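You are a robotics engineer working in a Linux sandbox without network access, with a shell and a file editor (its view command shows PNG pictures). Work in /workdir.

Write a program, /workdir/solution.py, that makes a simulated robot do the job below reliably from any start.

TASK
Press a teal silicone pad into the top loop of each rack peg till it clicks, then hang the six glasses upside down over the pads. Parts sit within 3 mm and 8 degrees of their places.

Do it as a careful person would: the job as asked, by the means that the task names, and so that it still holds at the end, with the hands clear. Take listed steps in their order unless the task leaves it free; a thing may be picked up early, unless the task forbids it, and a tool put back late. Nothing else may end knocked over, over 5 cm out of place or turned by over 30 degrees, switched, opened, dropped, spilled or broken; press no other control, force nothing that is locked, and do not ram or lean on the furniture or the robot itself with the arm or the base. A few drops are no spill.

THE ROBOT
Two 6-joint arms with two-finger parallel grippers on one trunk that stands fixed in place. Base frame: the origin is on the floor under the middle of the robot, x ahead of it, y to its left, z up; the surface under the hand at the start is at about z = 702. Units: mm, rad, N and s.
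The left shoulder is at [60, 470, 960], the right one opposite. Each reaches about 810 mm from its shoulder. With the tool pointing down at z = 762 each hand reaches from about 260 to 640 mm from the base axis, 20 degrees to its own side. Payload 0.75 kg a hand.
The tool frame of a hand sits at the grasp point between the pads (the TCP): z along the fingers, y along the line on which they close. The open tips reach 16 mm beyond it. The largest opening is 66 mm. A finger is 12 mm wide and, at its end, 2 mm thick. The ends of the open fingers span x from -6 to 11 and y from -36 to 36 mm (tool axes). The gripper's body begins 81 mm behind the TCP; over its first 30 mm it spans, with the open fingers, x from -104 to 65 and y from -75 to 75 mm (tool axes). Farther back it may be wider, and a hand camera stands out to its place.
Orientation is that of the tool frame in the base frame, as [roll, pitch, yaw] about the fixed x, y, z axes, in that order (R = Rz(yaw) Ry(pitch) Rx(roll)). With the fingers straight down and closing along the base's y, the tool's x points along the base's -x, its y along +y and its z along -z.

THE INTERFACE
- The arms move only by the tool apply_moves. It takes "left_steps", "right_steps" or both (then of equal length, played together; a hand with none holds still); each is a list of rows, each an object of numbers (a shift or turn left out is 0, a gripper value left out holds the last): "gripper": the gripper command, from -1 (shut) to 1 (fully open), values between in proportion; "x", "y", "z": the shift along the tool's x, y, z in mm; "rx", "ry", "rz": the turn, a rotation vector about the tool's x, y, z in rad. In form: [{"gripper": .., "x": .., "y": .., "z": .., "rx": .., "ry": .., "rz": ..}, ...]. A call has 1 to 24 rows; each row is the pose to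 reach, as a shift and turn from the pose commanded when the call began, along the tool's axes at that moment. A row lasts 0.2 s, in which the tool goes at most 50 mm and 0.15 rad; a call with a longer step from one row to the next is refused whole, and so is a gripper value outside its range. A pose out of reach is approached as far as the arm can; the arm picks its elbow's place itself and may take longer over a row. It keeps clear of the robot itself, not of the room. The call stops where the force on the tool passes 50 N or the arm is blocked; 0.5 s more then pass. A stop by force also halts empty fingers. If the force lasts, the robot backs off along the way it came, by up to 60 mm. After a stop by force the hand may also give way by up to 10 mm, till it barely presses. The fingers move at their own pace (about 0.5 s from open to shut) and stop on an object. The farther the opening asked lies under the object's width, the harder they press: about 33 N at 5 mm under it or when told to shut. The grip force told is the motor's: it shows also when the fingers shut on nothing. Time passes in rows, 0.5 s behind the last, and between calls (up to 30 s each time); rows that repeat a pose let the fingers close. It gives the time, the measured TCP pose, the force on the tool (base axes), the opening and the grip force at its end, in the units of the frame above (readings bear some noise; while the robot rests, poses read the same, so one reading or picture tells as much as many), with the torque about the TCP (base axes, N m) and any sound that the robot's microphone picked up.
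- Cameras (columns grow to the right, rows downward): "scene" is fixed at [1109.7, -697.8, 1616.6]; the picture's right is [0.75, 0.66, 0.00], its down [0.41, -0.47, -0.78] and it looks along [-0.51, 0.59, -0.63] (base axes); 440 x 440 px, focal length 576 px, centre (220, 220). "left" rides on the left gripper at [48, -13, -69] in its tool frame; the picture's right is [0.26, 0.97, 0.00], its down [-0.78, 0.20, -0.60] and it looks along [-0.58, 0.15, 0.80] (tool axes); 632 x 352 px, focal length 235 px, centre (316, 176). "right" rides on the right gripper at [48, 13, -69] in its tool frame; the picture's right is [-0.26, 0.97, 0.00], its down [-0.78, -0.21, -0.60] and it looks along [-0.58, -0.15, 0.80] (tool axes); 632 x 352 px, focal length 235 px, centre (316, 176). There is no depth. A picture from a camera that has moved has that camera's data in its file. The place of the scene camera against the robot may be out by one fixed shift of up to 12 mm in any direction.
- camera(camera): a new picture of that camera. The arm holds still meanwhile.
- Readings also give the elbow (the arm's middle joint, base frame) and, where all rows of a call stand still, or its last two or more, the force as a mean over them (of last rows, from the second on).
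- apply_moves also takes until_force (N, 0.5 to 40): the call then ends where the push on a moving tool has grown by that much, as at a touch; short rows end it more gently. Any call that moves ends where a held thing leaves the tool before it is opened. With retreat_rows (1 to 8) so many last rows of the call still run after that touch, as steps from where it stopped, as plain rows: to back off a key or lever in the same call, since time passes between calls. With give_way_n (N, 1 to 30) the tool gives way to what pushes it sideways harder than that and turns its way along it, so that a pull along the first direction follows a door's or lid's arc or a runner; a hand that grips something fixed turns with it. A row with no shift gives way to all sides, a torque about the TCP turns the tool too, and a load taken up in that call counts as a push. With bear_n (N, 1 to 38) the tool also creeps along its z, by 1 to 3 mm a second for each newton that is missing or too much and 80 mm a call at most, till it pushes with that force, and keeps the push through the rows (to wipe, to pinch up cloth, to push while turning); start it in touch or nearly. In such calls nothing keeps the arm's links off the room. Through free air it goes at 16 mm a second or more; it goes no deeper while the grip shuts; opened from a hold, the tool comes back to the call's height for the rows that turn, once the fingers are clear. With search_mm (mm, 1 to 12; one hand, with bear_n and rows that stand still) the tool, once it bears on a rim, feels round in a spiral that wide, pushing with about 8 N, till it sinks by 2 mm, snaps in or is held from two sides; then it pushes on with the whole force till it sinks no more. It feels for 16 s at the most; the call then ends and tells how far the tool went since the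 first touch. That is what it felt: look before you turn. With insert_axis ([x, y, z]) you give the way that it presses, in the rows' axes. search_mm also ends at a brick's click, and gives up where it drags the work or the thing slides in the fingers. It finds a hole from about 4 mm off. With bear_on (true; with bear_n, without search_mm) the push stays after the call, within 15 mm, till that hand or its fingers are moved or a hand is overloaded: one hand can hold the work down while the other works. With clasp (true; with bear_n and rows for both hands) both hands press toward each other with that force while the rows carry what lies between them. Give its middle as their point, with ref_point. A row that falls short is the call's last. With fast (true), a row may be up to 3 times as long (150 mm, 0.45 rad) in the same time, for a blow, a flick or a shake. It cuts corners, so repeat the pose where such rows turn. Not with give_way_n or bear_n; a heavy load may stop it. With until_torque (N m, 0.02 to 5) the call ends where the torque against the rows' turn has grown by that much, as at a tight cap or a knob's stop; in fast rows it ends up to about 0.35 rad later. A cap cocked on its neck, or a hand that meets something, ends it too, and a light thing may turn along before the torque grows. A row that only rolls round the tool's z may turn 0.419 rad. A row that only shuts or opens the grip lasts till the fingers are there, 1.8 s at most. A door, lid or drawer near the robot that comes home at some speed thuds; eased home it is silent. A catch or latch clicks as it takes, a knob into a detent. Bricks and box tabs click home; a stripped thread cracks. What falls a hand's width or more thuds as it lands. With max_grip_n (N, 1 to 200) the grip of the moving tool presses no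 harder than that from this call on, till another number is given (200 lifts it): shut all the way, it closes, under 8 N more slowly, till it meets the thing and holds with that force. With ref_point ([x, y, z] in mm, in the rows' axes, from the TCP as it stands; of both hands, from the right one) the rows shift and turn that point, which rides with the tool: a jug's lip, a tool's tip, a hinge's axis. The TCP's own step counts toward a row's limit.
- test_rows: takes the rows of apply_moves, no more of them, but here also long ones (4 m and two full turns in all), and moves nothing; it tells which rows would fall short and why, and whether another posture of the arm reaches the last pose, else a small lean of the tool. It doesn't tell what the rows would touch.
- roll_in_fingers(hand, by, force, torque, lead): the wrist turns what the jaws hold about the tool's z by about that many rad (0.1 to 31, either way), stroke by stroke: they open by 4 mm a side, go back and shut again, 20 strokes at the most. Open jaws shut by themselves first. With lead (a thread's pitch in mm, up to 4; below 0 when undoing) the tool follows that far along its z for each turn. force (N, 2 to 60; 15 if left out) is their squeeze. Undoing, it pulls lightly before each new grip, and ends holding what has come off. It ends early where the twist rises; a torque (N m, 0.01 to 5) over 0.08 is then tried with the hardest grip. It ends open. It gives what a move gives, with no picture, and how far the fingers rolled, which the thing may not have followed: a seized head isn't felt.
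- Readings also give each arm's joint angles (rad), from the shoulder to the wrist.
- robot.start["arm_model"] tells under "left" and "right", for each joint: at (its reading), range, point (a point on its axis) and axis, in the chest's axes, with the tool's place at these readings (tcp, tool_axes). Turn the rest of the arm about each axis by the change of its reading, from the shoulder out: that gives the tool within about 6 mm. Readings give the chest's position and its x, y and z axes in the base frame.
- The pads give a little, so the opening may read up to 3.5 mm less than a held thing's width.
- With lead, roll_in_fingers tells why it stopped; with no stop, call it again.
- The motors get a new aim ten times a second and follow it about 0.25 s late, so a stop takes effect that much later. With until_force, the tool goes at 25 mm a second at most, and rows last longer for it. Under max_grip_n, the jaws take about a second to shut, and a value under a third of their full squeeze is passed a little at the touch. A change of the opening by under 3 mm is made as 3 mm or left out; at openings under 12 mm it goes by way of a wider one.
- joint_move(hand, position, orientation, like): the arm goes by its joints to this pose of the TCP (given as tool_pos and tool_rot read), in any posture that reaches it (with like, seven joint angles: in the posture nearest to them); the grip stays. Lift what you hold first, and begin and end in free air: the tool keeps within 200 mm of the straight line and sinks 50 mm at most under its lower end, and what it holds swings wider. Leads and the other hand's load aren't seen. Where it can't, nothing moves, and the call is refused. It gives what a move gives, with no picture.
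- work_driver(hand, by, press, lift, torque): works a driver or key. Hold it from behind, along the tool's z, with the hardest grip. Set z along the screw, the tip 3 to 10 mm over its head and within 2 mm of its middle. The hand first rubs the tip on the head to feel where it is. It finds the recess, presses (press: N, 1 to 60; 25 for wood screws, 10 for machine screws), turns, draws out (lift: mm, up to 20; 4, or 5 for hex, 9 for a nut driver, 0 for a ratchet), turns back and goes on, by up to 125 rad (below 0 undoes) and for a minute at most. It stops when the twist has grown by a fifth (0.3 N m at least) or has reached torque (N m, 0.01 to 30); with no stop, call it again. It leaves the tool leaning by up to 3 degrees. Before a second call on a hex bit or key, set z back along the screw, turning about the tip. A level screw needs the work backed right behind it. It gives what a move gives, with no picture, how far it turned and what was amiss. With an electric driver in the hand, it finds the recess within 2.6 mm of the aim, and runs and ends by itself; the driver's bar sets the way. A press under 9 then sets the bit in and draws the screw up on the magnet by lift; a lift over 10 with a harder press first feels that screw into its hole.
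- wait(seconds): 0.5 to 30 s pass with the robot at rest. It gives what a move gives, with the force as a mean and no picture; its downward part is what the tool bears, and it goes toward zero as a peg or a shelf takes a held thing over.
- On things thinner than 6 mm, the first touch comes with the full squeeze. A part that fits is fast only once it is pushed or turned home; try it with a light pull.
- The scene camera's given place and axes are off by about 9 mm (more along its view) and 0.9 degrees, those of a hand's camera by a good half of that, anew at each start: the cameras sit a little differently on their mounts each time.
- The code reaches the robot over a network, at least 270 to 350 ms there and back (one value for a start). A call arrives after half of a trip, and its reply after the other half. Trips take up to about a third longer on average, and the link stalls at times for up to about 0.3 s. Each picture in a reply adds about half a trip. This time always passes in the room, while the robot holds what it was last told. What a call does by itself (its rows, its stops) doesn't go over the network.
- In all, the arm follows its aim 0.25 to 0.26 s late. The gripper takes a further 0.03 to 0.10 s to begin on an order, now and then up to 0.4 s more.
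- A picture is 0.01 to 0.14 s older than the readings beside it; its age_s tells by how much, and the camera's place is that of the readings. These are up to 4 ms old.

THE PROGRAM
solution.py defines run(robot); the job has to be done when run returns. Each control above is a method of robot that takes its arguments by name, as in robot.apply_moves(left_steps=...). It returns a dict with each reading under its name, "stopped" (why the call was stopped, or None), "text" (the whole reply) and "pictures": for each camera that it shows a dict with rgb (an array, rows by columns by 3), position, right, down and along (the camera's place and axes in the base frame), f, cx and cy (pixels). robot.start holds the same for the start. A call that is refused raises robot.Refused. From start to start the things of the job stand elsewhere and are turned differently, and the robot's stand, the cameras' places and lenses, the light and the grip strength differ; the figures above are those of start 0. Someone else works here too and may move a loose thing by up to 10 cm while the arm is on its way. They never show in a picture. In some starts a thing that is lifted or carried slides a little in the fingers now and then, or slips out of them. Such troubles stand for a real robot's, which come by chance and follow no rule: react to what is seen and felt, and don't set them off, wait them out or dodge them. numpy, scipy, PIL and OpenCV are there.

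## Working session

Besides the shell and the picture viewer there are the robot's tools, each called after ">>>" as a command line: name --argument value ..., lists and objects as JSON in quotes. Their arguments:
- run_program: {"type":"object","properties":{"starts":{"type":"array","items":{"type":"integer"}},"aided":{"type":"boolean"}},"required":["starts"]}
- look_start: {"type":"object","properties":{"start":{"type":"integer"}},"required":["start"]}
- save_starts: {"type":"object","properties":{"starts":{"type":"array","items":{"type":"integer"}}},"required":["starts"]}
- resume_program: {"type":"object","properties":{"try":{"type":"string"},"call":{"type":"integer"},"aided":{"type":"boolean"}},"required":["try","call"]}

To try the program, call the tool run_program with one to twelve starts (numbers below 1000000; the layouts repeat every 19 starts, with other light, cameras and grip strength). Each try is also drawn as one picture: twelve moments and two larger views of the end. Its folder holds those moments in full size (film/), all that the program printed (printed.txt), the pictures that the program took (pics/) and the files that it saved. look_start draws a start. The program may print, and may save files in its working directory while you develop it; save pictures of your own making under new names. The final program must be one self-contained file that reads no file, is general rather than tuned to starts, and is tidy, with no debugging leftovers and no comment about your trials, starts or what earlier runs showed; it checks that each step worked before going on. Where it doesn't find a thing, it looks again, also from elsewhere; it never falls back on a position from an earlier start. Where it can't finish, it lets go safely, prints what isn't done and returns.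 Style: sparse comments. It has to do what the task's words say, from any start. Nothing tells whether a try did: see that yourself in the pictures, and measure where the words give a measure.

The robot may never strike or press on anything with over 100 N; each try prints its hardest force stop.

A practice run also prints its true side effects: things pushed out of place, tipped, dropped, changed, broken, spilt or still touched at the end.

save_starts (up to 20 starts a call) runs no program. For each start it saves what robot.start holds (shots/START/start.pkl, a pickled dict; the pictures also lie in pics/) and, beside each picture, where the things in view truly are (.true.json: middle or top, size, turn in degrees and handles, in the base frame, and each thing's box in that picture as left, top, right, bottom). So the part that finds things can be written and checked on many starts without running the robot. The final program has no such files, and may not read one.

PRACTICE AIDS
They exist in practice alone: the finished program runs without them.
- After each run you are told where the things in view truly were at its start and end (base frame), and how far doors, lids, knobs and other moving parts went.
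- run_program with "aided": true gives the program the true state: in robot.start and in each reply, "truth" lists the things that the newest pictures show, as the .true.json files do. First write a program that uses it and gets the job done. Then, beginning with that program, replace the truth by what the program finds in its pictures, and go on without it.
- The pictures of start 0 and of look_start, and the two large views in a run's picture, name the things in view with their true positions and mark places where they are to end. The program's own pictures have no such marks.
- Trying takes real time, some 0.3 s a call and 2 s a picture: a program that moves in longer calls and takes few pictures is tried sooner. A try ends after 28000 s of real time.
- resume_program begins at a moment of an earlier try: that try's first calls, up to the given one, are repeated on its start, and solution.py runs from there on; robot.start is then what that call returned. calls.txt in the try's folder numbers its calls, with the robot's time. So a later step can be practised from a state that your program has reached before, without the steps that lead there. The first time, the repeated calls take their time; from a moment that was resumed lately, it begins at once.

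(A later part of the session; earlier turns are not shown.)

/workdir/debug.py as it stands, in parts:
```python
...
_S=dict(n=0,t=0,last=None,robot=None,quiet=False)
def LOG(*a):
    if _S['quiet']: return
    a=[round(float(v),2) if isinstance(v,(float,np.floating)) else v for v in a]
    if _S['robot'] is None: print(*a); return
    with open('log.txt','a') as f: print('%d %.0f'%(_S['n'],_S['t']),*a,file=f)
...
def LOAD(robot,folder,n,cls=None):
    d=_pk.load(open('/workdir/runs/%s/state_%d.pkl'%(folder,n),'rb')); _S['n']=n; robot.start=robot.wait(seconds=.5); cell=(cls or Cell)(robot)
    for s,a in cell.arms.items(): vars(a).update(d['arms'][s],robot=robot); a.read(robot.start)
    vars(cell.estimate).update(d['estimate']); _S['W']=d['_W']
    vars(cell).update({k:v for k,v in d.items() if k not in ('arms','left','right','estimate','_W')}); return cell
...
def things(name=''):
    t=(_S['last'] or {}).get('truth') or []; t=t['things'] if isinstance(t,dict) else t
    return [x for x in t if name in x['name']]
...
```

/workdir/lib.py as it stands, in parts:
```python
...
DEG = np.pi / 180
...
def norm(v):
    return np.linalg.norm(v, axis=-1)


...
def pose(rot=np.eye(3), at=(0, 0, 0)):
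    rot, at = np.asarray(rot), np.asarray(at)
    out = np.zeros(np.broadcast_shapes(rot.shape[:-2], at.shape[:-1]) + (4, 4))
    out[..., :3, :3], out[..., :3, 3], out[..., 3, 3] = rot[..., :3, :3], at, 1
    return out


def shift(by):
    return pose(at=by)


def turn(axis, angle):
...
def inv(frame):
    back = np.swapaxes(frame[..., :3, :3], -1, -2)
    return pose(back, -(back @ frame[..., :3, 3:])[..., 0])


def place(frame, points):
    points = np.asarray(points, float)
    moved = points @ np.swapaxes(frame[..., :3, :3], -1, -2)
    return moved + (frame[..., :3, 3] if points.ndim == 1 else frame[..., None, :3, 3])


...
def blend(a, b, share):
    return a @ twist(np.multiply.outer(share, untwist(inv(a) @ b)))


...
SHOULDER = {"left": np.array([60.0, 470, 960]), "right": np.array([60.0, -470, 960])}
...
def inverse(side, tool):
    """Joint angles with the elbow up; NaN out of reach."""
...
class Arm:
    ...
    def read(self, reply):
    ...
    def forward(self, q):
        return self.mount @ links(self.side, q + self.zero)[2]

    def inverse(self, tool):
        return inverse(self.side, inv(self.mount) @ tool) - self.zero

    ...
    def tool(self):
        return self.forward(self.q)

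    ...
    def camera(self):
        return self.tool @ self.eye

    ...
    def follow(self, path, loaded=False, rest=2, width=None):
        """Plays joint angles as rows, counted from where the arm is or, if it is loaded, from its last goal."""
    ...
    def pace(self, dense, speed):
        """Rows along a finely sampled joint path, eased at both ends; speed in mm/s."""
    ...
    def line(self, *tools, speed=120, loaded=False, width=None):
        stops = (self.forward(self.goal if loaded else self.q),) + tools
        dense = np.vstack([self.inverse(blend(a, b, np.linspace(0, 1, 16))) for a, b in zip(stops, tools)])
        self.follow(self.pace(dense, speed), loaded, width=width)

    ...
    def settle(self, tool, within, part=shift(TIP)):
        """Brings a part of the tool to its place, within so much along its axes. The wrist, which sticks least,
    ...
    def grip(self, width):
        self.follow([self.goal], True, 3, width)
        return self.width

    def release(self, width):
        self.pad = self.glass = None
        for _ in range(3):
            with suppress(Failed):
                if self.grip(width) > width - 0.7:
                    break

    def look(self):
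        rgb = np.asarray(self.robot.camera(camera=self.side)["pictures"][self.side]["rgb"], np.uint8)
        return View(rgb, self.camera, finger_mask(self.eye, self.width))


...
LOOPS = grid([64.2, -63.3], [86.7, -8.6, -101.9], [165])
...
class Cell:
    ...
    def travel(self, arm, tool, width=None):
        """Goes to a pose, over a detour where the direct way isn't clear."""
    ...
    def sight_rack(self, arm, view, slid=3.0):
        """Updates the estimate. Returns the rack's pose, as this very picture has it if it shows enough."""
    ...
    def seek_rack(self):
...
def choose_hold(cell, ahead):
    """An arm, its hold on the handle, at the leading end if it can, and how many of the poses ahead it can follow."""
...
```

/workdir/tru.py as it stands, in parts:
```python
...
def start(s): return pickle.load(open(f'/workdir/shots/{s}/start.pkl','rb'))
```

```bash
cd /workdir && cat src/a_geometry.py src/g_room.py && sed -n 1,60p src/d_rack.py && ls runs | tail -12 && ./L 070_start12 | head -120
```

```text
import itertools
from collections import namedtuple
from contextlib import contextmanager, suppress

import cv2
import numpy as np
from scipy import ndimage
from scipy.optimize import least_squares
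from scipy.spatial import cKDTree
from scipy.spatial.transform import Rotation

DEG = np.pi / 180
SPINS = np.arange(-180, 180, 5) * DEG
X, Y, Z = np.eye(3)
SIDES = ("left", "right")


class Failed(Exception):
    pass


# ---- Geometry

def norm(v):
    return np.linalg.norm(v, axis=-1)


def unit(v):
    return np.asarray(v) / (norm(v)[..., None] + 1e-12)


def pose(rot=np.eye(3), at=(0, 0, 0)):
    rot, at = np.asarray(rot), np.asarray(at)
    out = np.zeros(np.broadcast_shapes(rot.shape[:-2], at.shape[:-1]) + (4, 4))
    out[..., :3, :3], out[..., :3, 3], out[..., 3, 3] = rot[..., :3, :3], at, 1
    return out


def shift(by):
    return pose(at=by)


def turn(axis, angle):
    out = np.zeros(np.shape(angle) + (4, 4))
    i, j = (axis + 1) % 3, (axis + 2) % 3
    out[..., axis, axis] = out[..., 3, 3] = 1
    out[..., i, i] = out[..., j, j] = np.cos(angle)
    out[..., j, i], out[..., i, j] = np.sin(angle), -np.sin(angle)
    return out


def inv(frame):
    back = np.swapaxes(frame[..., :3, :3], -1, -2)
    return pose(back, -(back @ frame[..., :3, 3:])[..., 0])


def place(frame, points):
    points = np.asarray(points, float)
    moved = points @ np.swapaxes(frame[..., :3, :3], -1, -2)
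    return moved + (frame[..., :3, 3] if points.ndim == 1 else frame[..., None, :3, 3])


def twist(step):
    return pose(Rotation.from_rotvec(step[..., :3]).as_matrix(), step[..., 3:6])


def untwist(frame):
    return np.concatenate([Rotation.from_matrix(frame[..., :3, :3]).as_rotvec(), frame[..., :3, 3]], -1)


def blend(a, b, share):
    return a @ twist(np.multiply.outer(share, untwist(inv(a) @ b)))


def aim(heading, dip, roll=0.0):
    """The tool points along heading, dip below the level; at roll 0 its camera is underneath."""
    return turn(2, heading) @ turn(1, np.pi / 2 + dip) @ turn(2, roll)


def frame_along(axis, at):
    side = unit(np.cross(Y if abs(axis[1]) < 0.9 else X, axis))
    return pose(np.c_[side, np.cross(axis, side), axis], at)


def heading_of(v):
    return np.arctan2(v[..., 1], v[..., 0])


def angle_between(a, b):
    return np.arccos(np.clip((unit(a) * unit(b)).sum(-1), -1, 1))


def ring(radius, height, count):
    t = np.arange(count) * 2 * np.pi / count
    return np.c_[radius * np.cos(t), radius * np.sin(t), np.full(count, height)]


def grid(*axes):
    return np.stack(np.meshgrid(*axes, indexing="ij"), -1).reshape(-1, len(axes)).astype(float)


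# ---- Kinematics

SHOULDER = {"left": np.array([60.0, 470, 960]), "right": np.array([60.0, -470, 960])}
MIRROR = {"left": -1, "right": 1}
UPPER_ARM, FOREARM, HAND = np.array([59.55, 0, 300]), 300.0, 199.7
LOWEST = np.array([-3.05, -1.815, 0.3, -3.05, 0.2, -3.05])
HIGHEST = np.array([3.05, 1.22, 3.1, 3.05, 2.199, 3.05])


def links(side, q):
    """Frames of the elbow, the wrist and the tool."""
    s, q = MIRROR[side], np.moveaxis(q, -1, 0)
    elbow = shift(SHOULDER[side]) @ turn(2, s * q[0]) @ turn(1, q[1]) @ shift(UPPER_ARM)
    wrist = elbow @ turn(1, q[2]) @ shift(FOREARM * Z)
    return elbow, wrist, wrist @ turn(2, s * q[3]) @ turn(1, q[4]) @ turn(2, s * q[5]) @ shift(HAND * Z)


def inverse(side, tool):
    """Joint angles with the elbow up; NaN out of reach."""
    s, upper, crook = MIRROR[side], norm(UPPER_ARM), np.arctan2(UPPER_ARM[0], UPPER_ARM[2])
    w = tool[..., :3, 3] - HAND * tool[..., :3, 2] - SHOULDER[side]
    cos = (norm(w) ** 2 - upper ** 2 - FOREARM ** 2) / (2 * upper * FOREARM)
    bend = np.arccos(np.where(np.abs(cos) <= 1, cos, np.nan))
    lift = np.arctan2(norm(w[..., :2]), w[..., 2]) - np.arctan2(FOREARM * np.sin(bend), upper + FOREARM * cos)
    m = inv(turn(2, heading_of(w)) @ turn(1, lift + bend)) @ tool
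    return np.stack([s * heading_of(w), lift - crook, bend + crook, s * np.arctan2(m[..., 1, 2], m[..., 0, 2]),
                     np.arccos(np.clip(m[..., 2, 2], -1, 1)), s * np.arctan2(m[..., 2, 1], -m[..., 2, 0])], -1)
# ---- Keeping clear of things

HAND_BOXES = np.array([[[-21, -75, -108], [21, 75, -78]], [[-35, -35, -230], [35, 35, -100]],
                       [[20, -24, -88], [62, 24, -68]], [[-107, -22, -140], [-35, 22, -87]]], float)
PLATFORM_FRONT, PLATFORM_TOP = 182.0, 835.0
RACK_POINTS = np.vstack([WIRES[:, :3], grid([-88, 88], np.arange(-105, 106, 15), [15]),
                         grid(np.arange(-70, 71, 14), [-128, 128], [15])]
                        + [handle(np.arange(-120, 121, 6)) + (x, 0, 1.5) for x in (-5.5, 5.5)])
GLASS_POINTS = np.vstack([ring(wall_radius(h), h, 24) for h in (30, 55, 80, 104)] + [ring(28, 0, 12), ring(34.7, 5, 60)])


def hand_corners(width):
    """The last four are the fingertips."""
    fingers = [grid([-2 - 0.362 * t, 7.8 + 0.203 * t], np.multiply([-1, 1], width / 2 + 2 + 0.437 * t), [16 - t])
               for t in (55, 0)]
    return np.vstack([grid(*box.T) for box in HAND_BOXES] + fingers)


def hand_distance(local, width):
    """Roughly how far points, given in the tool's frame, lie from the hand."""
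    x, y, t = local[..., 0], np.abs(local[..., 1]) - width / 2, 16 - local[..., 2]
    nearest = np.maximum.reduce([x - 7.8 - 0.203 * t, -2 - 0.362 * t - x, 0.101 * t - y, y - 2 - 0.45 * t,
                                 -t, t - 95, np.abs(x) - 26, y - 30])
    for low, high in HAND_BOXES:
        out = np.maximum(low - local, local - high)
        nearest = np.minimum(nearest, np.maximum(np.maximum(out[..., 0], out[..., 1]), out[..., 2]))
    return nearest


def clearance(arm, qs, points, table, width=OPEN, glass=None):
    """The least distance of hand, forearm and held glass from the points, the table and the robot's platform."""
    elbow, wrist, tool = (arm.mount @ frame for frame in links(arm.side, qs + arm.zero))
    body = place(tool, hand_corners(width))
    if glass is not None:
        body = np.hstack([place(tool @ glass, GLASS_POINTS[::3]), body])
    least = np.minimum(body[:, :-4, 2].min(1) - table,
                       np.maximum(body[..., 0] - PLATFORM_FRONT, body[..., 2] - PLATFORM_TOP).min(1))
    base = body - SHOULDER[arm.side]
    least = np.minimum(least, np.maximum(norm(base[..., :2]) - 80, base[..., 2] - 50).min(1))
    points = points[cKDTree(place(tool, -130 * Z)).query(points)[0] < 300]
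    if len(points):
        least = np.minimum(least, hand_distance(place(inv(tool), points), width).min(1))
        local = place(inv(wrist), points)
        local[..., 2] -= np.clip(local[..., 2], -FOREARM, 0)
        least = np.minimum(least, norm(local).min(1) - 38)
        if glass is not None:
            local = place(inv(tool @ glass), points)
            least = np.minimum(least, np.maximum(norm(local[..., :2]) - 42, np.abs(local[..., 2] - 52) - 52).min(1))
    return least
# ---- The rack: x across it, y along its handle, z up from the table

LOOPS = grid([64.2, -63.3], [86.7, -8.6, -101.9], [165])


def handle(y):
    return np.c_[0 * y, y, 198.2 + 28 * np.cos(np.minimum(np.abs(y) / 42.1, np.pi / 2))]


def rack_wires():
    """Rows of point, tangent and radius."""
    rows = []

    def wire(points, radius):
        points = np.asarray(points, float)
        rows.append(np.c_[(points[1:] + points[:-1]) / 2, unit(np.diff(points, axis=0)), [radius] * (len(points) - 1)])

    for loop in LOOPS:
        out = np.sign(loop[0]) * X
        knee, foot = loop - 8.5 * out - 1.5 * Z, loop - 23.2 * out + [3, 0, -130.3]
        for half in (-15.05 * Y, 15.05 * Y):
            wire(np.linspace(foot, knee, 11) + half, 1.25)
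            wire(np.linspace(knee, loop, 3) + half, 1.25)
        t = np.linspace(0, np.pi, 11)[:, None]
        wire(loop + 15.6 * (Y * np.cos(t) + out * np.sin(t)), 1.25)
    for s in (-1, 1):
        wire(np.linspace((0.6 + 25.5 * s, -100, 29), (0.6 + 25.5 * s, 100, 29), 17), 1.6)
        wire(np.linspace((-45, 129.6 * s, 7.4), (45, 129.6 * s, 7.4), 7), 3)
        for across_sign in (-1, 1):
            wire((ring(30.6, 7.4, 20)[:6] + [53.1, 98.9, 0]) * [across_sign, s, 1], 3)
        wire(np.linspace((0, 127.9 * s, 30), (0, 123.3 * s, 185), 11), 3.7)
        wire(handle(s * np.linspace(70, 110, 5)), 3.7)
    wire(handle(np.linspace(-50, 50, 11)), 3.7)
    return np.vstack(rows)


WIRES = rack_wires()


def gold(rgb):
    image = balanced(rgb)
    r, g, b = image.transpose(2, 0, 1)
    return np.clip(((r + g) / 2 - b - 0.5 * np.abs(0.85 * r - g)) / (image.mean(2) + 30), -0.05, 0.5)


def wire_scores(golden, cameras, sigma):
    image = np.clip(golden - 0.03, 0, 0.2)
    image = np.clip(blur(image, sigma) - blur(image, 3 * sigma), -0.1 / sigma, 0.1 / sigma)
    image[[0, -1]] = image[:, [0, -1]] = 0
    return sample(image, project(cameras, WIRES[::2, :3])).sum(1)


def match_wires(golden, camera, reach):
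    pixels, normals = across(camera, WIRES[:, :3], WIRES[:, 3:6])
    depth = place(inv(camera), WIRES[:, :3])[:, 2]
    use = (depth > 30) & in_view(pixels) & (norm(np.cross(unit(WIRES[:, :3] - camera[:3, 3]), WIRES[:, 3:6])) > 0.2)
    use[0] |= not use.any()
    pixels, normals = pixels[use], normals[use]
    width = np.hypot(np.minimum(WIRES[use, 6] * FOCAL / np.maximum(depth[use], 30), 12) * 0.9, 0.8)
    steps, taps = np.linspace(-1, 1, 41) * (reach + 0.3 * width)[:, None], np.linspace(-3, 3, 13)
067_start7
067_start8
068_start12
068_start15
068_start16
068_start18
068_start20
068_start21
068_start25
068_start32
069_start12
070_start12
/workdir/runs/070_start12
677 1518 by pads [0. 0. 0.56 -1.52 1.88 0. ] [0.79]
677 1518 true glass rack [384.0, -227.0, 811.0] est-true [1.33 1.98 -4.49] tilt 0 yaw -120.0
680 1518 FINAL [[-0.5, -0.7], [-0.6, 0.1], [0.3, -0.6], [-1.7, 0.6], [-2.1, -0.0], [-0.4, -0.2]] max 2.06 tilts 180
682 1522 by pads [0. 0. 0.1 0.08 0.29 0. ] [0.79]
682 1522 true glass rack [384.0, -227.0, 811.0] est-true [1.54 2.2 -4.49] tilt 0 yaw -120.0
682 1522 slide: off 410.0 [383.06 -227.63] -30.01
682 1522 true tray [384.0, -227.0, 704.0] est-true [1.54 2.2 -3.99] tilt 0 yaw -120.0
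682 1522 hold right 89.97 -30.0 20.0 90.0 6.91 10
688 1534 rack [([384.0, -227.0, 811.0], -120.0, 0)] [([-0.96, 92.59, 195.53])] 6.4
690 1538 rack [([407.0, -198.0, 811.0], -124.0, 0)] [([6.94, 106.79, 184.99])] 4.3
690 1538 lag [-4.96 -9.93 -13.76] lead [0.4 -0.46 -1.22 -1.15 -0.81 -0.1 ] 4.3 [-16.2 -17.1 -2.5]
692 1542 rack [([450.0, -146.0, 811.0], -119.0, 0)] [([6.18, 106.73, 185.07])] 4.2
692 1542 lag [-1.42 -4.44 -13.69] lead [0.57 -1.3 -2.02 -1.01 -0.65 -0.47] 4.2 [-13.7 -17.5 -11.6]
694 1545 rack [([476.0, -109.0, 814.0], -115.0, 2)] [([5.97, 105.05, 192.33])] 4.3
694 1545 lag [-1.05 -0.24 -6.42] lead [0.57 -1.83 -2.02 -1.31 -0.7 -0.59] 4.3 [-14.9 -19.7 -13.5]
696 1549 rack [([499.0, -76.0, 818.0], -110.0, 3)] [([7.88, 102.58, 197.84])] 4.3
696 1549 lag [-1.19 -1.31 -0.91] lead [0.48 -1.33 -3.16 -0.84 -0.34 -1.01] 4.3 [-18.6 -21.6 -14.8]
698 1552 rack [([493.0, -70.0, 811.0], -108.0, 0)] [([6.03, 105.75, 185.33])] 4.0
702 1560 by pads [0. 0. -0.41 -19.45 -5.77 0. ] [0.77]
702 1560 true glass rack [493.0, -70.0, 811.0] est-true [2.98 0.79 -4.44] tilt 0 yaw -108.0
702 1560 slide: off 200.01 [494.19 -72.52] -18.19
702 1560 true tray [493.0, -71.0, 704.0] est-true [2.99 1.79 -3.94] tilt 0 yaw -108.0
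702 1560 hold right 89.97 -20.0 30.0 -90.0 6.51 2
702 1560 hold left 89.97 -20.0 20.0 -90.0 10.79 6
708 1573 rack [([494.0, -70.0, 811.0], -108.0, 0)] [([1.73, 90.98, 194.85])] 6.5
710 1577 rack [([501.0, -64.0, 811.0], -107.0, 0)] [([2.54, 90.16, 194.32])] 6.2
710 1577 lag [-26.23 -32.65 -4.48] lead [-3.46 -0.61 0.03 -1.04 0.9 0.88] 6.2 [14.2 -22.2 -4.2]
712 1583 rack [([567.0, 2.0, 811.0], -89.0, 0)] [([2.47, 91.77, 194.29])] 8.2
712 1583 lag [-6.07 -5.44 -4.52] lead [-4.08 -0.78 -0.38 -1.48 1. 1.95] 8.2 [12.8 -19.8 -4.4]
714 1586 rack [([571.0, 9.0, 811.0], -88.0, 0)] [([2.84, 91.63, 194.48])] 8.2
714 1586 lag [-3.26 1.42 -4.33] lead [-4.17 -0.96 -0.52 -1.41 0.13 1.97] 8.2 [-4.2 -7.4 -8.8]
716 1588 rack [([571.0, 9.0, 811.0], -88.0, 0)] [([2.85, 92.01, 194.26])] 7.8
721 1601 by pads [0. 0. -9.68 -14.31 -2.86 0. ] [0.81]
721 1601 true glass rack [571.0, 9.0, 811.0] est-true [1.99 0.29 -4.44] tilt 0 yaw -88.0
721 1601 slide: off 43.54 [571.54 5.64] 1.91
721 1601 true tray [571.0, 8.0, 704.0] est-true [1.99 1.29 -3.94] tilt 0 yaw -88.0
721 1601 hold right -89.97 -20.0 20.0 -90.0 9.87 1
726 1611 rack [([571.0, 9.0, 811.0], -88.0, 0)] [([2.57, -90.88, 194.8 ])] 6.6
728 1614 rack [([588.0, 4.0, 811.0], -79.0, 0)] [([3.35, -88.06, 188.95])] 5.6
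728 1614 lag [-3.39 -4.39 -9.85] lead [0.15 -0.31 -0.72 0.16 -0.89 -0.7 ] 5.6 [-20.5 -12.1 -2.9]
730 1616 rack [([588.0, 4.0, 811.0], -79.0, 0)] [([3.76, -88.14, 188.7 ])] 5.6
734 1625 by pads [0. 0. -1.31 6.25 -0.29 0. ] [0.77]
734 1625 true glass rack [588.0, 4.0, 811.0] est-true [2.4 0.29 -4.44] tilt 0 yaw -79.0
734 1625 slide: off 12.36 [588.93 0.55] 9.84
734 1625 true tray [588.0, 5.0, 704.0] est-true [2.4 -0.71 -3.94] tilt 0 yaw -80.0
741 1634 FINAL [[2.5, -11.5], [-4.3, -8.5], [-6.3, -9.4], [-4.1, -5.2], [-4.0, -3.5], [-6.6, -2.2]] max 11.76 tilts 180
```

```bash
cd /workdir && cat >> debug.py <<'EOF'
def OFFS(tag='',cams=('scene',)):
    r=_S['robot']; T={}
    for cam in cams:
        r.camera(camera=cam)
        for t in things(): T[t['name'],tuple(t['centre'])]=t
    GL=[t for t in T.values() if 'emboss' in t['name'] and t['centre'][2]>790]; G=np.array([t['centre'] for t in GL]); R=[t for t in T.values() if t['name']=='glass rack']
    if not len(G) or not R: return LOG('OFFS',tag,len(G),R)
    R=R[0]; best=None; L=LOOPS*R['size'][0]/262
    for yaw in R['yaw']+90+np.linspace(-.5,.5,7):
        g=place(inv(pose(turn(2,yaw*DEG),R['centre'])),G); k=np.argmin(norm((g[:,None]-L[None])[...,:2]),1)
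        d=(g-L[k])[np.argsort(k),:2]
        if best is None or (d**2).sum()<(best**2).sum(): best=d
    LOG('OFFS',tag,R['centre'],R['yaw'],R['tilt'],'mean',best.mean(0),best.round(0).astype(int).tolist(),min(t['tilt'] for t in GL))
EOF
cat > t/e31.py <<'EOF'
def _run(robot):
    cell=LOAD(robot,'068_start12',673); cell.home=cell.way[0]; cell.seek_rack(); OFFS('begin')
    way=cell.way[::-1]; ahead=way[1:]
    arm,hold,count=choose_hold(cell,ahead)
    cell.travel(arm, cell.rack @ hold @ shift(-45 * Z), width=30)
    cell.sight_rack(arm, arm.look())
    arm.line(cell.rack @ hold, speed=60); arm.settle(cell.rack @ hold, 1.5); OFFS('at',('scene','right'))
    arm.grip(0); OFFS('grip',('scene','right'))
    tools=np.vstack([arm.tool[None],ahead[:count]@hold])
    dense=np.vstack([arm.inverse(blend(a,b,np.linspace(0,1,8))) for a,b in zip(tools,tools[1:])])
    path=arm.pace(dense,10)
    for part in np.array_split(path,-(-len(path)//24)):
        arm.follow(part,True,0)
        LOG('lag',(arm.tool-arm.forward(arm.goal))[:3,3],arm.width,arm.force); OFFS('',('scene','right'))
    arm.follow(arm.pace(np.array([arm.goal,arm.q]),10),True); OFFS('relax',('scene','right'))
    arm.release(30); OFFS('release',('scene','right'))
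EOF
python build.py t/e31.py
```

```text
(no output)
```

>>> resume_program --try "068_start12" --call 673 --aided true

```text
start 12: the program ran to its end; ended at 1574 s after 35 calls; force stops 0; side effects: drip tray was pushed out of place; glass is still touched; glass rack is still touched; peg pad does not stay where it was left; peg pad does not stay where it was left; peg pad does not stay where it was left; picture: runs/071_start12/film.png
truly, at the start (base frame, mm): embossed glass middle [375.0, 415.0, 748.0], turned -102.0 degrees; embossed glass middle [510.0, 428.0, 748.0], turned -69.0 degrees; embossed glass middle [401.0, 299.0, 748.0], turned 99.0 degrees; embossed glass middle [557.0, 191.0, 748.0], turned 30.0 degrees; embossed glass middle [520.0, 316.0, 748.0], turned -84.0 degrees; embossed glass middle [758.0, 328.0, 748.0], turned -66.0 degrees; silicone pad middle [624.0, -192.0, 704.0], turned -137.0 degrees; silicone pad middle [509.0, -183.0, 704.0], turned 108.0 degrees; silicone pad middle [404.0, -7.0, 704.0], turned 83.0 degrees; silicone pad middle [584.0, -353.0, 704.0], turned 80.0 degrees; silicone pad middle [450.0, -90.0, 704.0], turned -59.0 degrees; silicone pad middle [476.0, -311.0, 704.0], turned -98.0 degrees; glass rack middle [593.0, 11.0, 811.0], turned -78.0 degrees; drip tray middle [593.0, 11.0, 704.0], turned -78.0 degrees
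truly, at the end (base frame, mm): embossed glass middle [526.0, -128.0, 874.0], turned -173.0 degrees; embossed glass middle [573.0, -59.0, 829.0], turned -180.0 degrees; embossed glass middle [424.0, -58.0, 874.0], turned 176.0 degrees; embossed glass middle [470.0, 13.0, 828.0], turned 5.0 degrees; embossed glass middle [479.0, -195.0, 918.0], turned -132.0 degrees; embossed glass middle [375.0, -123.0, 918.0], turned 77.0 degrees; glass rack middle [465.0, -105.0, 859.0], turned -125.0 degrees; drip tray middle [436.0, -146.0, 763.0], turned -124.0 degrees; folded paper middle [741.0, -219.0, 710.0], its own corners [[704.0, -291.0, 696.0], [772.0, -207.0, 697.0], [729.0, -187.0, 715.0], [700.0, -288.0, 698.0]], 100% lying open; folded paper middle [634.0, -287.0, 702.0], its own corners [[624.0, -224.0, 709.0], [638.0, -350.0, 696.0], [645.0, -349.0, 696.0], [629.0, -224.0, 709.0]], 100% lying open; folded paper middle [703.0, -308.0, 704.0], its own corners [[642.0, -307.0, 701.0], [733.0, -328.0, 701.0], [735.0, -291.0, 699.0], [642.0, -301.0, 700.0]], 100% lying open; folded paper middle [689.0, -329.0, 699.0], its own corners [[698.0, -268.0, 696.0], [675.0, -390.0, 704.0], [682.0, -391.0, 704.0], [703.0, -269.0, 696.0]], 100% lying open; tea box flap middle [886.0, -237.0, 979.0], turned to 134.4 degrees (shut 0.0, open 160.0); empty cake cup middle [869.0, 225.0, 714.0], turned -76.0 degrees; folded paper middle [727.0, -337.0, 699.0], its own corners [[730.0, -267.0, 696.0], [707.0, -375.0, 696.0], [741.0, -378.0, 696.0], [735.0, -267.0, 696.0]], 100% lying open; folded paper middle [709.0, -361.0, 707.0], its own corners [[646.0, -376.0, 707.0], [774.0, -352.0, 709.0], [773.0, -345.0, 708.0], [645.0, -370.0, 706.0]], 100% lying open
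truly, parts that move: tea box flap turns from 0 (shut) to 160 (open) degrees: 134.4 at the start, 134.4 to 134.4 on the way, 134.4 at the end
```

```bash
cd /workdir && ./L 071_start12
```

```text
/workdir/runs/071_start12
677 1518 by pads [0. 0. 0.56 -1.52 1.88 0. ] [0.79]
677 1518 true glass rack [384.0, -227.0, 811.0] est-true [1.33 1.98 -4.49] tilt 0 yaw -120.0
678 1518 OFFS begin [384.0, -227.0, 811.0] -120.0 0 mean [-0.83 -0.15] [[0, -1], [-1, 0], [0, -1], [-1, 1], [-2, 0], [-1, 0]] 180
678 1518 hold right 89.97 -30.0 20.0 90.0 6.91 10
684 1529 OFFS at [384.0, -227.0, 811.0] -120.0 0 mean [-0.83 -0.15] [[0, -1], [-1, 0], [0, -1], [-1, 1], [-2, 0], [-1, 0]] 180
687 1532 OFFS grip [384.0, -227.0, 811.0] -120.0 0 mean [-0.73 -0.29] [[-1, -1], [0, -1], [0, -1], [-2, 1], [-2, 0], [0, 0]] 180
688 1539 lag [-9.91 -0.98 -8.23] 5.2 [-18.3 -14.1 0.2]
690 1539 OFFS [386.0, -205.0, 815.0] -128.0 2 mean [-0.17 -0.43] [[0, -1], [1, -1], [0, -1], [0, 0], [-1, 0], [-1, 0], [0, -1]] 178
691 1545 lag [-7.05 -2.73 -8.94] 5.0 [-14.7 -14.7 0.5]
693 1545 OFFS [397.0, -180.0, 835.0] -131.0 12 mean [-0.01 4.12] [[1, 2], [1, 4], [1, 6], [-1, 3], [-1, 5], [0, 6]] 168
694 1551 lag [-2.4 -9.61 -16.09] 4.7 [-8.7 -10.7 -3.3]
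696 1551 OFFS [417.0, -158.0, 852.0] -131.0 23 mean [-0.5 22.76] [[0, 15], [0, 16], [-1, 22], [-1, 22], [-2, 30], [1, 15], [-1, 23], [-1, 31], [0, 30]] 157
697 1557 lag [-1.72 -15.08 -22.07] 5.3 [-16.4 -23.5 -2.3]
699 1557 OFFS [438.0, -135.0, 859.0] -128.0 29 mean [-0.42 23.62] [[-1, 14], [-1, 26], [-1, 37], [1, 13], [0, 14], [0, 24], [-1, 25], [0, 36]] 151
700 1564 lag [2.38 -16.64 -22.36] 5.2 [-11.4 -16.1 -1.2]
702 1564 OFFS [464.0, -104.0, 860.0] -125.0 29 mean [0.01 24.36] [[0, 12], [-1, 25], [-1, 36], [1, 12], [1, 24], [0, 37]] 151
705 1569 OFFS relax [465.0, -104.0, 859.0] -125.0 29 mean [-0.31 24.07] [[0, 12], [-1, 25], [-1, 36], [1, 12], [1, 23], [0, 36]] 151
708 1572 OFFS release [465.0, -105.0, 859.0] -125.0 28 mean [-0.33 22.6 ] [[-1, 12], [-1, 12], [-1, 24], [-2, 36], [1, 13], [3, 24], [-1, 36]] 151
```

```bash
cd /workdir && diff src_067/j_slide.py src/j_slide.py; diff src_067/b_arm.py src/b_arm.py; python - <<'EOF'
import pickle,glob
s=pickle.load(open(sorted(glob.glob('shots/*/start.pkl'))[0],'rb'))
for j in s['arm_model']['right']['joints'] if 'joints' in s['arm_model']['right'] else s['arm_model']['right'].items(): print(j)
EOF
cat t/o30.py; ls runs/071_start12/pics | head -30
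```

```text
21c21
<     rack, shoulder = cell.rack, SHOULDER["right"]
---
>     rack, shoulder = cell.home, SHOULDER["right"]
41c41
<     """An arm, its hold on the handle, and how many of the poses ahead it can follow with it."""
---
>     """An arm, its hold on the handle, at the leading end if it can, and how many of the poses ahead it can follow."""
43,57c43,60
<     choices = []
<     for arm in (cell.right, cell.left):
<         bar = cell.size * BAR * [1, MIRROR[arm.side], 1]
<         holds = shift(bar) @ turn(1, roll) @ turn(0, np.pi + MIRROR[arm.side] * lean) @ turn(2, flip) @ shift(-Z)
<         tools, points = cell.rack @ holds, cell.obstacles(arm)
<         runs = np.cumprod(arm.leeway(ahead[:, None] @ holds) > 0.1, 0).sum(0)
<         points = points[norm(points - place(cell.rack, bar)) > 36]
<         room = np.minimum(cell.room(arm, tools, 30, points=points), cell.room(arm, tools @ shift(-45 * Z), 30))
<         best = cell.choose(arm, tools, np.where(runs > 0, room, -np.inf), 15 * np.abs(roll) + 8 * lean - 10 * runs)
<         if best is not None:
<             choices.append((arm, holds[best], runs[best]))
<             LOG('  hold', arm.side, roll[best] / DEG, lean[best] / DEG, flip[best] / DEG, room[best], runs[best])
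<     if not choices:
<         raise Failed("the rack's handle is out of reach")
<     return max(choices, key=lambda choice: choice[2])
---
>     ends, choices = cell.size * np.array([BAR, BAR * [1, -1, 1]]), []
>     x, y, _ = place(inv(cell.rack) @ ahead[-1], ends).T
>     for bar in ends[np.argsort(y * [1, -1] - np.abs(x))]:
>         for arm in (cell.right, cell.left):
>             holds = shift(bar) @ turn(1, roll) @ turn(0, np.pi + MIRROR[arm.side] * lean) @ turn(2, flip) @ shift(-Z)
>             tools, points = cell.rack @ holds, cell.obstacles(arm)
>             ease = np.min([arm.leeway(ahead[:, None] @ holds @ shift(-back * Z)) for back in (0, 45)], 0)
>             runs = np.cumprod(ease > 0.1, 0).sum(0)
>             points = points[norm(points - place(cell.rack, bar)) > 36]
>             room = np.minimum(cell.room(arm, tools, 30, points=points), cell.room(arm, tools @ shift(-45 * Z), 30))
>             cost = 15 * np.abs(roll) + 8 * lean - 10 * runs
>             best = cell.choose(arm, tools, np.where(runs > 0, room, -np.inf), cost, least=6)
>             if best is not None:
>                 choices.append((arm, holds[best], runs[best]))
>                 LOG('  hold', arm.side, bar[1], roll[best] / DEG, lean[best] / DEG, flip[best] / DEG, room[best], runs[best])
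>         if choices:
>             return max(choices, key=lambda choice: choice[2])
>     raise Failed("the rack's handle is out of reach")
161c161
<             if norm((self.tool - tools[-1])[:2, 3]) < 8:
---
>             if norm((self.tool - tools[-1])[:2, 3]) < 8 or self.width < 2:
('at', [0.95888, 0.53215, 0.0, 0.9512, 0.00052, 1.68302, 0.9526])
('range', [[-3.05433, 3.05433], [-1.81514, 1.22173], [0.0, 0.0], [0.03491, 3.10669], [-3.05433, 3.05433], [-1.8326, 2.19911], [-3.05433, 3.05433]])
('point', [[60.0, -470.0, -48.1], [60.0, -470.0, 0.0], [60.0, -470.0, 0.0], [176.9, -303.4, 228.3], [291.4, -140.3, 245.7], [348.6, -58.8, 254.5], [347.0, -60.8, 149.7]])
('axis', [[0.0, 0.0, 1.0], [-0.8186, 0.5744, 0.0], [0.0, 0.0, 0.0], [-0.8186, 0.5744, 0.0], [0.5722, 0.8154, 0.0872], [-0.8186, 0.5744, 0.0006], [-0.0148, -0.02, -0.9997]])
('slides', [False, False, False, False, False, False, False])
('tcp', [345.7, -62.7, 54.8])
('tool_axes', [[-0.9999, -0.0055, 0.0141], [-0.0058, 0.9998, -0.0199], [-0.014, -0.02, -0.9997]])
import sys; sys.path.insert(0,'/workdir'); sys.path.insert(0,'/workdir/t')
from o14 import *
Cell.travel=travel
for s in range(19):
    c=fake(s); c.pads=[]; c.way=plan_slide(c); out=[]
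    for way in (c.way,c.way[::-1]):
        for k in range(4):
            for a in c.arms.values(): a.q=a.inverse(rest_pose(a))
            if apart(way[-1],c.rack)<20: break
            ahead = way[min(np.argmin(apart(way, c.rack)) + 1, len(way) - 1):]
            try: arm,hold,count=choose_hold(c,ahead)
            except Failed as e: out.append(str(e)); break
            out.append('%s%s%d(%d,%d)'%(arm.side[0],'NF'[int(hold[1,3]>0)],count,np.arctan2(hold[0,2],-hold[2,2])/DEG*1.001,np.arcsin(hold[1,2])/DEG*1.001)); c.estimate.put(ahead[count-1])
        out.append('off %d |'%apart(way[-1],c.rack))
        if not c.hung:
            c.glasses=[]; c.padded=set(range(6))
            for peg in PEG_ORDER:
                h=go_over_peg(c,peg,FOOT_HOLD,120); c.hung[peg]=0
    print(s,*out)
740_right.json
740_right.png
741_scene.json
741_scene.png
743_right.json
743_right.png
746_scene.json
746_scene.png
747_right.json
747_right.png
749_scene.json
749_scene.png
750_right.json
750_right.png
752_scene.json
752_scene.png
753_right.json
753_right.png
755_scene.json
755_scene.png
756_right.json
756_right.png
758_scene.json
758_scene.png
759_right.json
759_right.png
761_scene.json
761_scene.png
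762_right.json
762_right.png
```

```bash
cd /workdir && python - <<'EOF'
import cv2,numpy as np
a=cv2.imread('runs/071_start12/pics/741_scene.png');b=cv2.imread('runs/071_start12/pics/740_right.png')
a=cv2.resize(a,None,fx=1.6,fy=1.6,interpolation=cv2.INTER_CUBIC);b=cv2.resize(b[:,150:480],None,fx=2,fy=2,interpolation=cv2.INTER_CUBIC)
cv2.imwrite('tmp/a.png',np.hstack([a,b]))
EOF
cat t/o14.py | head -40; for s in 15 16 18 20 21 32; do ./L 068_start$s | awk '/return_rack/{f=1} f' | grep -E "lag|hold|slide:" | cut -c1-150; echo; done
```

```text
"""kinematic dry run of the whole job; collects travel problems"""
import sys,time,pickle,copy; sys.path.insert(0,'/workdir'); sys.path.insert(0,'/workdir/t')
from o6 import *
lib._S['quiet']=True
def follow(self,path,loaded=False,rest=2,width=None):
    self.q=self.goal=path[-1]
    if width is not None: self.width=width
Arm.follow=follow
probs=[]
def travel(self,arm,tool,width=None):
    if self.at_work not in (arm.side,None):
        idle,self.at_work=self.arms[self.at_work],None; self.travel(idle,rest_pose(idle))
    self.at_work=arm.side
    for a in self.arms.values(): a.robot=None
    probs.append((copy.deepcopy(self),arm.side,tool,width)); arm.follow([arm.inverse(tool)],width=width)
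def pick(c,i):
    spot=c.pads.pop(i); arm,grip=pad_grip(c,shift(spot)); c.travel(arm,shift(60*Z)@grip,52); arm.line(grip)
    arm.pad=inv(arm.tool)@pose(turn(2,heading_of(arm.tool[:3,1])-np.pi/2),spot); arm.width=31; arm.rise(60); return arm
def pickg(c,i):
    arm,spot=c.left,c.glasses.pop(i); tools,lean=rim_grips(c,spot); grip=c.choose_low(arm,tools,30,50*lean)
    c.travel(arm,shift(60*Z)@grip,OPEN); arm.glass=inv(grip)@shift(spot); arm.width=4; return arm
if __name__=='__main__':
  Cell.travel=travel
  for s in range(19):
    c=fake(s); out=[]
    try:
      while True:
        c.way=plan_slide(c)
        pads=[i for i,p in enumerate(c.pads) if not pad_can_stay(c.way,p)]; pads.sort(key=lambda i: norm(c.pads[i]-SHOULDER['right']))
        gl=[i for i,p in enumerate(c.glasses) if in_the_way(c.way,p,60)]
        if gl: set_aside(c,pickg(c,gl[0])); out.append('G')
        elif pads: set_aside(c,pick(c,pads[0])); out.append('p%d,%d'%tuple(c.pads[-1][:2]))
        else: break
      c.estimate.put(c.way[-1]); c.right.q=c.right.inverse(rest_pose(c.right))
      while c.pads:
        arm=pick(c,0); out.append('%d'%(angle_between(arm.tool[:3,2],-Z)/DEG+.5))
        if arm is c.left or angle_between(arm.tool[:3,2],-Z)>20*DEG: set_aside(c,arm); continue
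        peg=len(c.padded); tool=c.choose_low(arm,c.rack@shift(c.seat(peg))@turn(2,SPINS)@inv(arm.pad),46); c.travel(arm,shift(60*Z)@tool); arm.pad=None; arm.width=46; c.padded.add(peg)
      while c.glasses:
        arm=pickg(c,np.argmin(nearest(c.glasses,SHOULDER['left'])))
```

View /workdir/tmp/a.png

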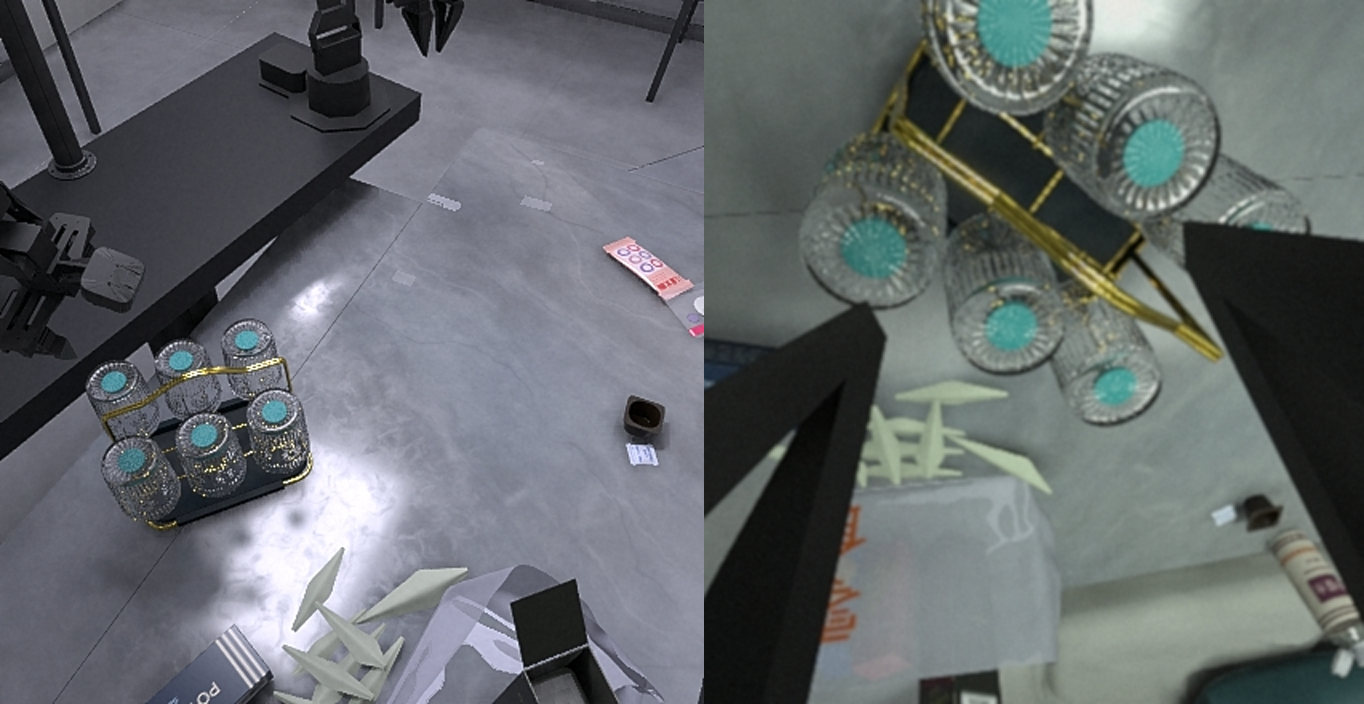

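```bash
cd /workdir && cat L; for s in 15 16 18 20 21 32; do echo == $s; awk '/SAVED/{b=""} {b=b"\n"$0} END{print b}' runs/068_start$s/log.txt | grep -E "lag|  hold|slide:" | sed 's/  */ /g' | cut -c1-130; done
```

```text
#!/bin/bash
# L [run-prefix] : log without sightings
d=$(ls -d /workdir/runs/${1}* | tail -1); echo $d; grep -v ' sight \|SAVED' $d/log.txt | sed 's/  */ /g; s/\[ /[/g; s/array//g' | cut -c1-170; tail -3 $d/printed.txt
== 15
744 1651 slide: off 414.59 [ 391.84 -240.15] -34.36
744 1651 hold right -30.0 0.0 90.0 7.64 15
744 1651 hold left -40.0 30.0 -90.0 3.27 13
749 1664 lag [-1.2 -3.71 -2.18] lead [ 0.07 -0.21 -0.3 0.28 -0.5 -0.24] 5.8 [-7.9 -8.1 1.6]
750 1667 lag [-1.64 -1.5 -2.27] lead [ 0.08 -0.19 -0.77 0.25 -0.34 -0.57] 5.8 [-9.5 -9. -1.8]
751 1670 lag [ 0.21 -0.2 -2.58] lead [ 0.28 -0.63 -0.35 -0.46 -0.63 0.29] 5.8 [-10.8 -9.7 -3.6]
752 1673 lag [-0.87 -2.13 -2.79] lead [ 0.37 -0.56 -1. -0.31 -0.34 0.16] 5.8 [-10.7 -11.4 -4.4]
753 1678 lag [ 0.3 -1.01 -3.14] lead [ 0.31 -0.69 -1.38 0.31 -0.03 -0.26] 5.6 [-16.9 -14.3 -4.9]
759 1692 slide: off 6.4 [598.27 -11.36] 12.55
== 16
714 1542 slide: off 366.49 [ 382.35 -189.31] -34.03
714 1542 hold right -20.0 0.0 90.0 9.78 15
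714 1542 hold left -30.0 20.0 -90.0 8.12 15
719 1554 lag [-1.02 -2.99 -1.32] lead [-0.05 0.07 -0.5 0.59 -0.1 -0.53] 6.4 [-8.5 -6.6 3.5]
720 1556 lag [ 0.03 -1.47 -1.22] lead [ 0.15 0.03 -0.65 0.42 -0.06 -0.32] 6.2 [-8.1 -8. 2.3]
721 1559 lag [-0.62 -0.98 -1.37] lead [ 0.06 -0.02 -0.89 0.78 -0.08 -0.8 ] 6.2 [-9.3 -8. 0.4]
722 1562 lag [ 0.51 -0.79 -1.24] lead [ 0.33 -0.21 -0.68 0.2 -0.24 -0.07] 6.2 [-10. -8.8 -0.7]
723 1567 lag [-0.81 0.26 -1.38] lead [ 0.12 -0.09 -1.21 0.72 0. -0.44] 6.2 [-14.6 -12.4 -1.8]
729 1578 slide: off 3.98 [564.92 -0.74] 10.75
== 18
984 2170 slide: off 328.69 [ 385.7 -194.39] -33.94
984 2170 hold right -20.0 -10.0 90.0 11.56 15
984 2170 hold left -40.0 20.0 -90.0 3.55 15
990 2184 lag [-4.05 -5.5 -5.12] lead [ 0.13 -0.35 -0.73 -0.11 -0.61 0.1 ] 6.7 [-10.9 -9.7 -0.6]
991 2186 lag [-1.31 -0.79 -4.87] lead [ 0.17 -0.66 -1.22 -0.29 -0.15 -0.05] 6.5 [-7.8 -7.7 -4.3]
992 2189 lag [-0.86 -1.53 -4.07] lead [ 0.29 -0.91 -1.59 -0.43 0.02 -0.11] 6.5 [-10.7 -11. -10.4]
993 2192 lag [-1.15 0.26 -2.42] lead [ 0.15 -1.12 -1.71 -0.37 -0. -0.42] 6.5 [-12.3 -13.1 -11.9]
994 2197 lag [ 2.43 -7.02 -2.37] lead [ 0.75 -0.83 -2.72 -0.18 0.26 -0.31] 6.7 [-19.2 -19. -11.8]
999 2208 slide: off 6.57 [566.67 -40.11] 5.28
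== 20
737 1645 slide: off 254.29 [ 402.31 -154.19] -40.22
737 1645 hold right -10.0 -10.0 90.0 12.75 14
737 1645 hold left -30.0 10.0 -90.0 7.94 14
742 1656 lag [-6.23 -5.87 -2.95] lead [-0.06 0.05 -0.93 -0.03 -1.04 -0.36] 6.6 [-14.6 -12.6 2.8]
743 1658 lag [ 0.2 -2.38 -2.67] lead [ 0.18 -0.2 -1.12 -0. -1.08 -0.18] 6.6 [-15.7 -14.1 -0.8]
744 1661 lag [ 0.97 -0.91 -2.28] lead [ 0.25 -0.38 -1.31 0.23 -0.73 -0.24] 6.6 [-15.1 -12.9 -1.9]
745 1664 lag [ 1.81 -3.55 -2.7 ] lead [ 0.64 -0.5 -1.66 0.37 -0.44 -0.26] 6.6 [-11.8 -11.5 -4. ]
746 1668 lag [ 4.76 -6.74 -2.12] lead [ 1.45 -0.28 -2.49 0.45 0.47 -0.38] 6.6 [-15.9 -15.7 -8.8]
747 1670 lag [ 5.05 -5.54 -1.18] lead [ 2.18 -0.83 -1.69 0.53 0.17 -0.15] 6.6 [-14.6 -17.4 -9.8]
752 1680 slide: off 8.91 [548.98 -78.82] -2.43
== 21
760 1689 slide: off 455.19 [ 370.2 -217.55] -15.95
760 1689 hold right 0.0 50.0 -90.0 10.2 14
760 1689 hold left -20.0 30.0 -90.0 9.79 15
769 1710 lag [-18.8 -16.26 0.88] lead [-2.16 -0.44 0.79 -0.34 0.08 0.12] 7.0 [ 8.7 -18.7 0.5]
770 1714 lag [-1.33 0.49 0.92] lead [-2.21 -0.35 1. 0.1 -0.66 -0.28] 7.0 [ 8.1 -14.6 -0.2]
771 1718 lag [0.21 1.99 0.57] lead [-1.96 -0.16 0.78 -0.17 -0.81 0.21] 7.0 [ 8. -11.6 -0.8]
772 1721 lag [2.24 2.53 0.41] lead [-1.68 -0.1 0.78 0.08 -0.59 -0.05] 7.0 [ 8.7 -8.9 0.5]
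773 1726 lag [-3.36 -3.38 -0.21] lead [-2.12 0. 0.67 -0.12 -0.89 1.17] 8.0 [ 7.4 -7.2 1.4]
779 1740 slide: off 43.6 [501.18 128.14] 8.07
779 1740 hold right -30.0 30.0 -90.0 4.24 1
779 1740 hold left 0.0 -10.0 -90.0 13.37 1
785 1753 lag [-0.84 -0.57 -0.11] lead [ 0.05 0.52 -1.08 -0.43 0.51 0.07] 7.7 [-16.5 -13.4 0.5]
790 1761 slide: off 6.9 [523.2 134.66] 15.14
== 32
697 1525 slide: off 434.0 [ 367.22 -221.79] -18.65
697 1525 hold right 0.0 40.0 -90.0 10.65 14
697 1525 hold left -20.0 40.0 -90.0 8.65 15
703 1542 lag [-14.42 -10.91 -3.6 ] lead [-1.53 -0.44 -0.02 -0.75 0.4 0.82] 6.8 [ 8. -15.2 -1.7]
704 1546 lag [ 4.1 6.23 -3.1 ] lead [-0.93 -0.35 -0.59 -0.43 0.68 0.31] 6.8 [ 8.7 -8.7 -3.2]
705 1549 lag [ 0.28 0.41 -2.92] lead [-0.77 -0.79 -0.42 -0.72 0.37 1.07] 6.8 [ 8.6 -8.1 -5.9]
706 1552 lag [-1.25 2.29 -2.89] lead [-0.64 -0.75 -0.98 -0.69 0.54 1.31] 6.8 [11. -6.9 -7. ]
707 1557 lag [-1.45 -2.36 -2.84] lead [-0.8 -1.21 -0.7 -0.64 0.02 1.67] 6.8 [ 8.8 -3.3 -8.6]
713 1571 slide: off 24.43 [527.04 103.04] 5.74
713 1571 hold right -20.0 30.0 -90.0 8.16 1
713 1571 hold left 0.0 -10.0 -90.0 12.91 1
723 1590 lag [-3.31 -1.42 -3.59] lead [-0.09 0.94 -2.28 -0.07 0.52 -0.48] 7.2 [-15.7 -11. -1.6]
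728 1598 slide: off 7.16 [535.95 105.78] 9.18
```

```bash
cd /workdir && cp src_067/j_slide.py /tmp/j_old.py && python - <<'EOF'
import re
s=open('/tmp/j_old.py').read().replace('rack, shoulder = cell.rack, SHOULDER','rack, shoulder = cell.home, SHOULDER')
open('src/j_slide.py','w').write(s)
EOF
cat > t/e31.py <<'EOF'
FROM=('068_start12',673); SPEED=10
def _run(robot):
    cell=LOAD(robot,*FROM); cell.home=cell.way[0]; cell.seek_rack(); OFFS('begin')
    way=cell.way[::-1]; ahead=way[1:]
    arm,hold,count=choose_hold(cell,ahead)
    cell.travel(arm, cell.rack @ hold @ shift(-45 * Z), width=30)
    cell.sight_rack(arm, arm.look())
    arm.line(cell.rack @ hold, speed=60); arm.settle(cell.rack @ hold, 1.5); OFFS('at')
    arm.grip(0); OFFS('grip')
    tools=np.vstack([arm.tool[None],ahead[:count]@hold])
    dense=np.vstack([arm.inverse(blend(a,b,np.linspace(0,1,8))) for a,b in zip(tools,tools[1:])])
    path=arm.pace(dense,SPEED)
    for part in np.array_split(path,-(-len(path)//24)):
        arm.follow(part,True,0)
        LOG('lag',(arm.tool-arm.forward(arm.goal))[:3,3],arm.width,arm.force); OFFS('')
    arm.follow(arm.pace(np.array([arm.goal,arm.q]),10),True); OFFS('relax')
    arm.release(30); OFFS('release')
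    arm.line(arm.tool @ shift(-45 * Z), speed=60); OFFS('out')
EOF
python build.py t/e31.py; ls runs/068_start16/state_*.pkl | sort -t_ -k3 -n | tail -2
```

```text
runs/068_start16/state_648.pkl
runs/068_start16/state_712.pkl
```

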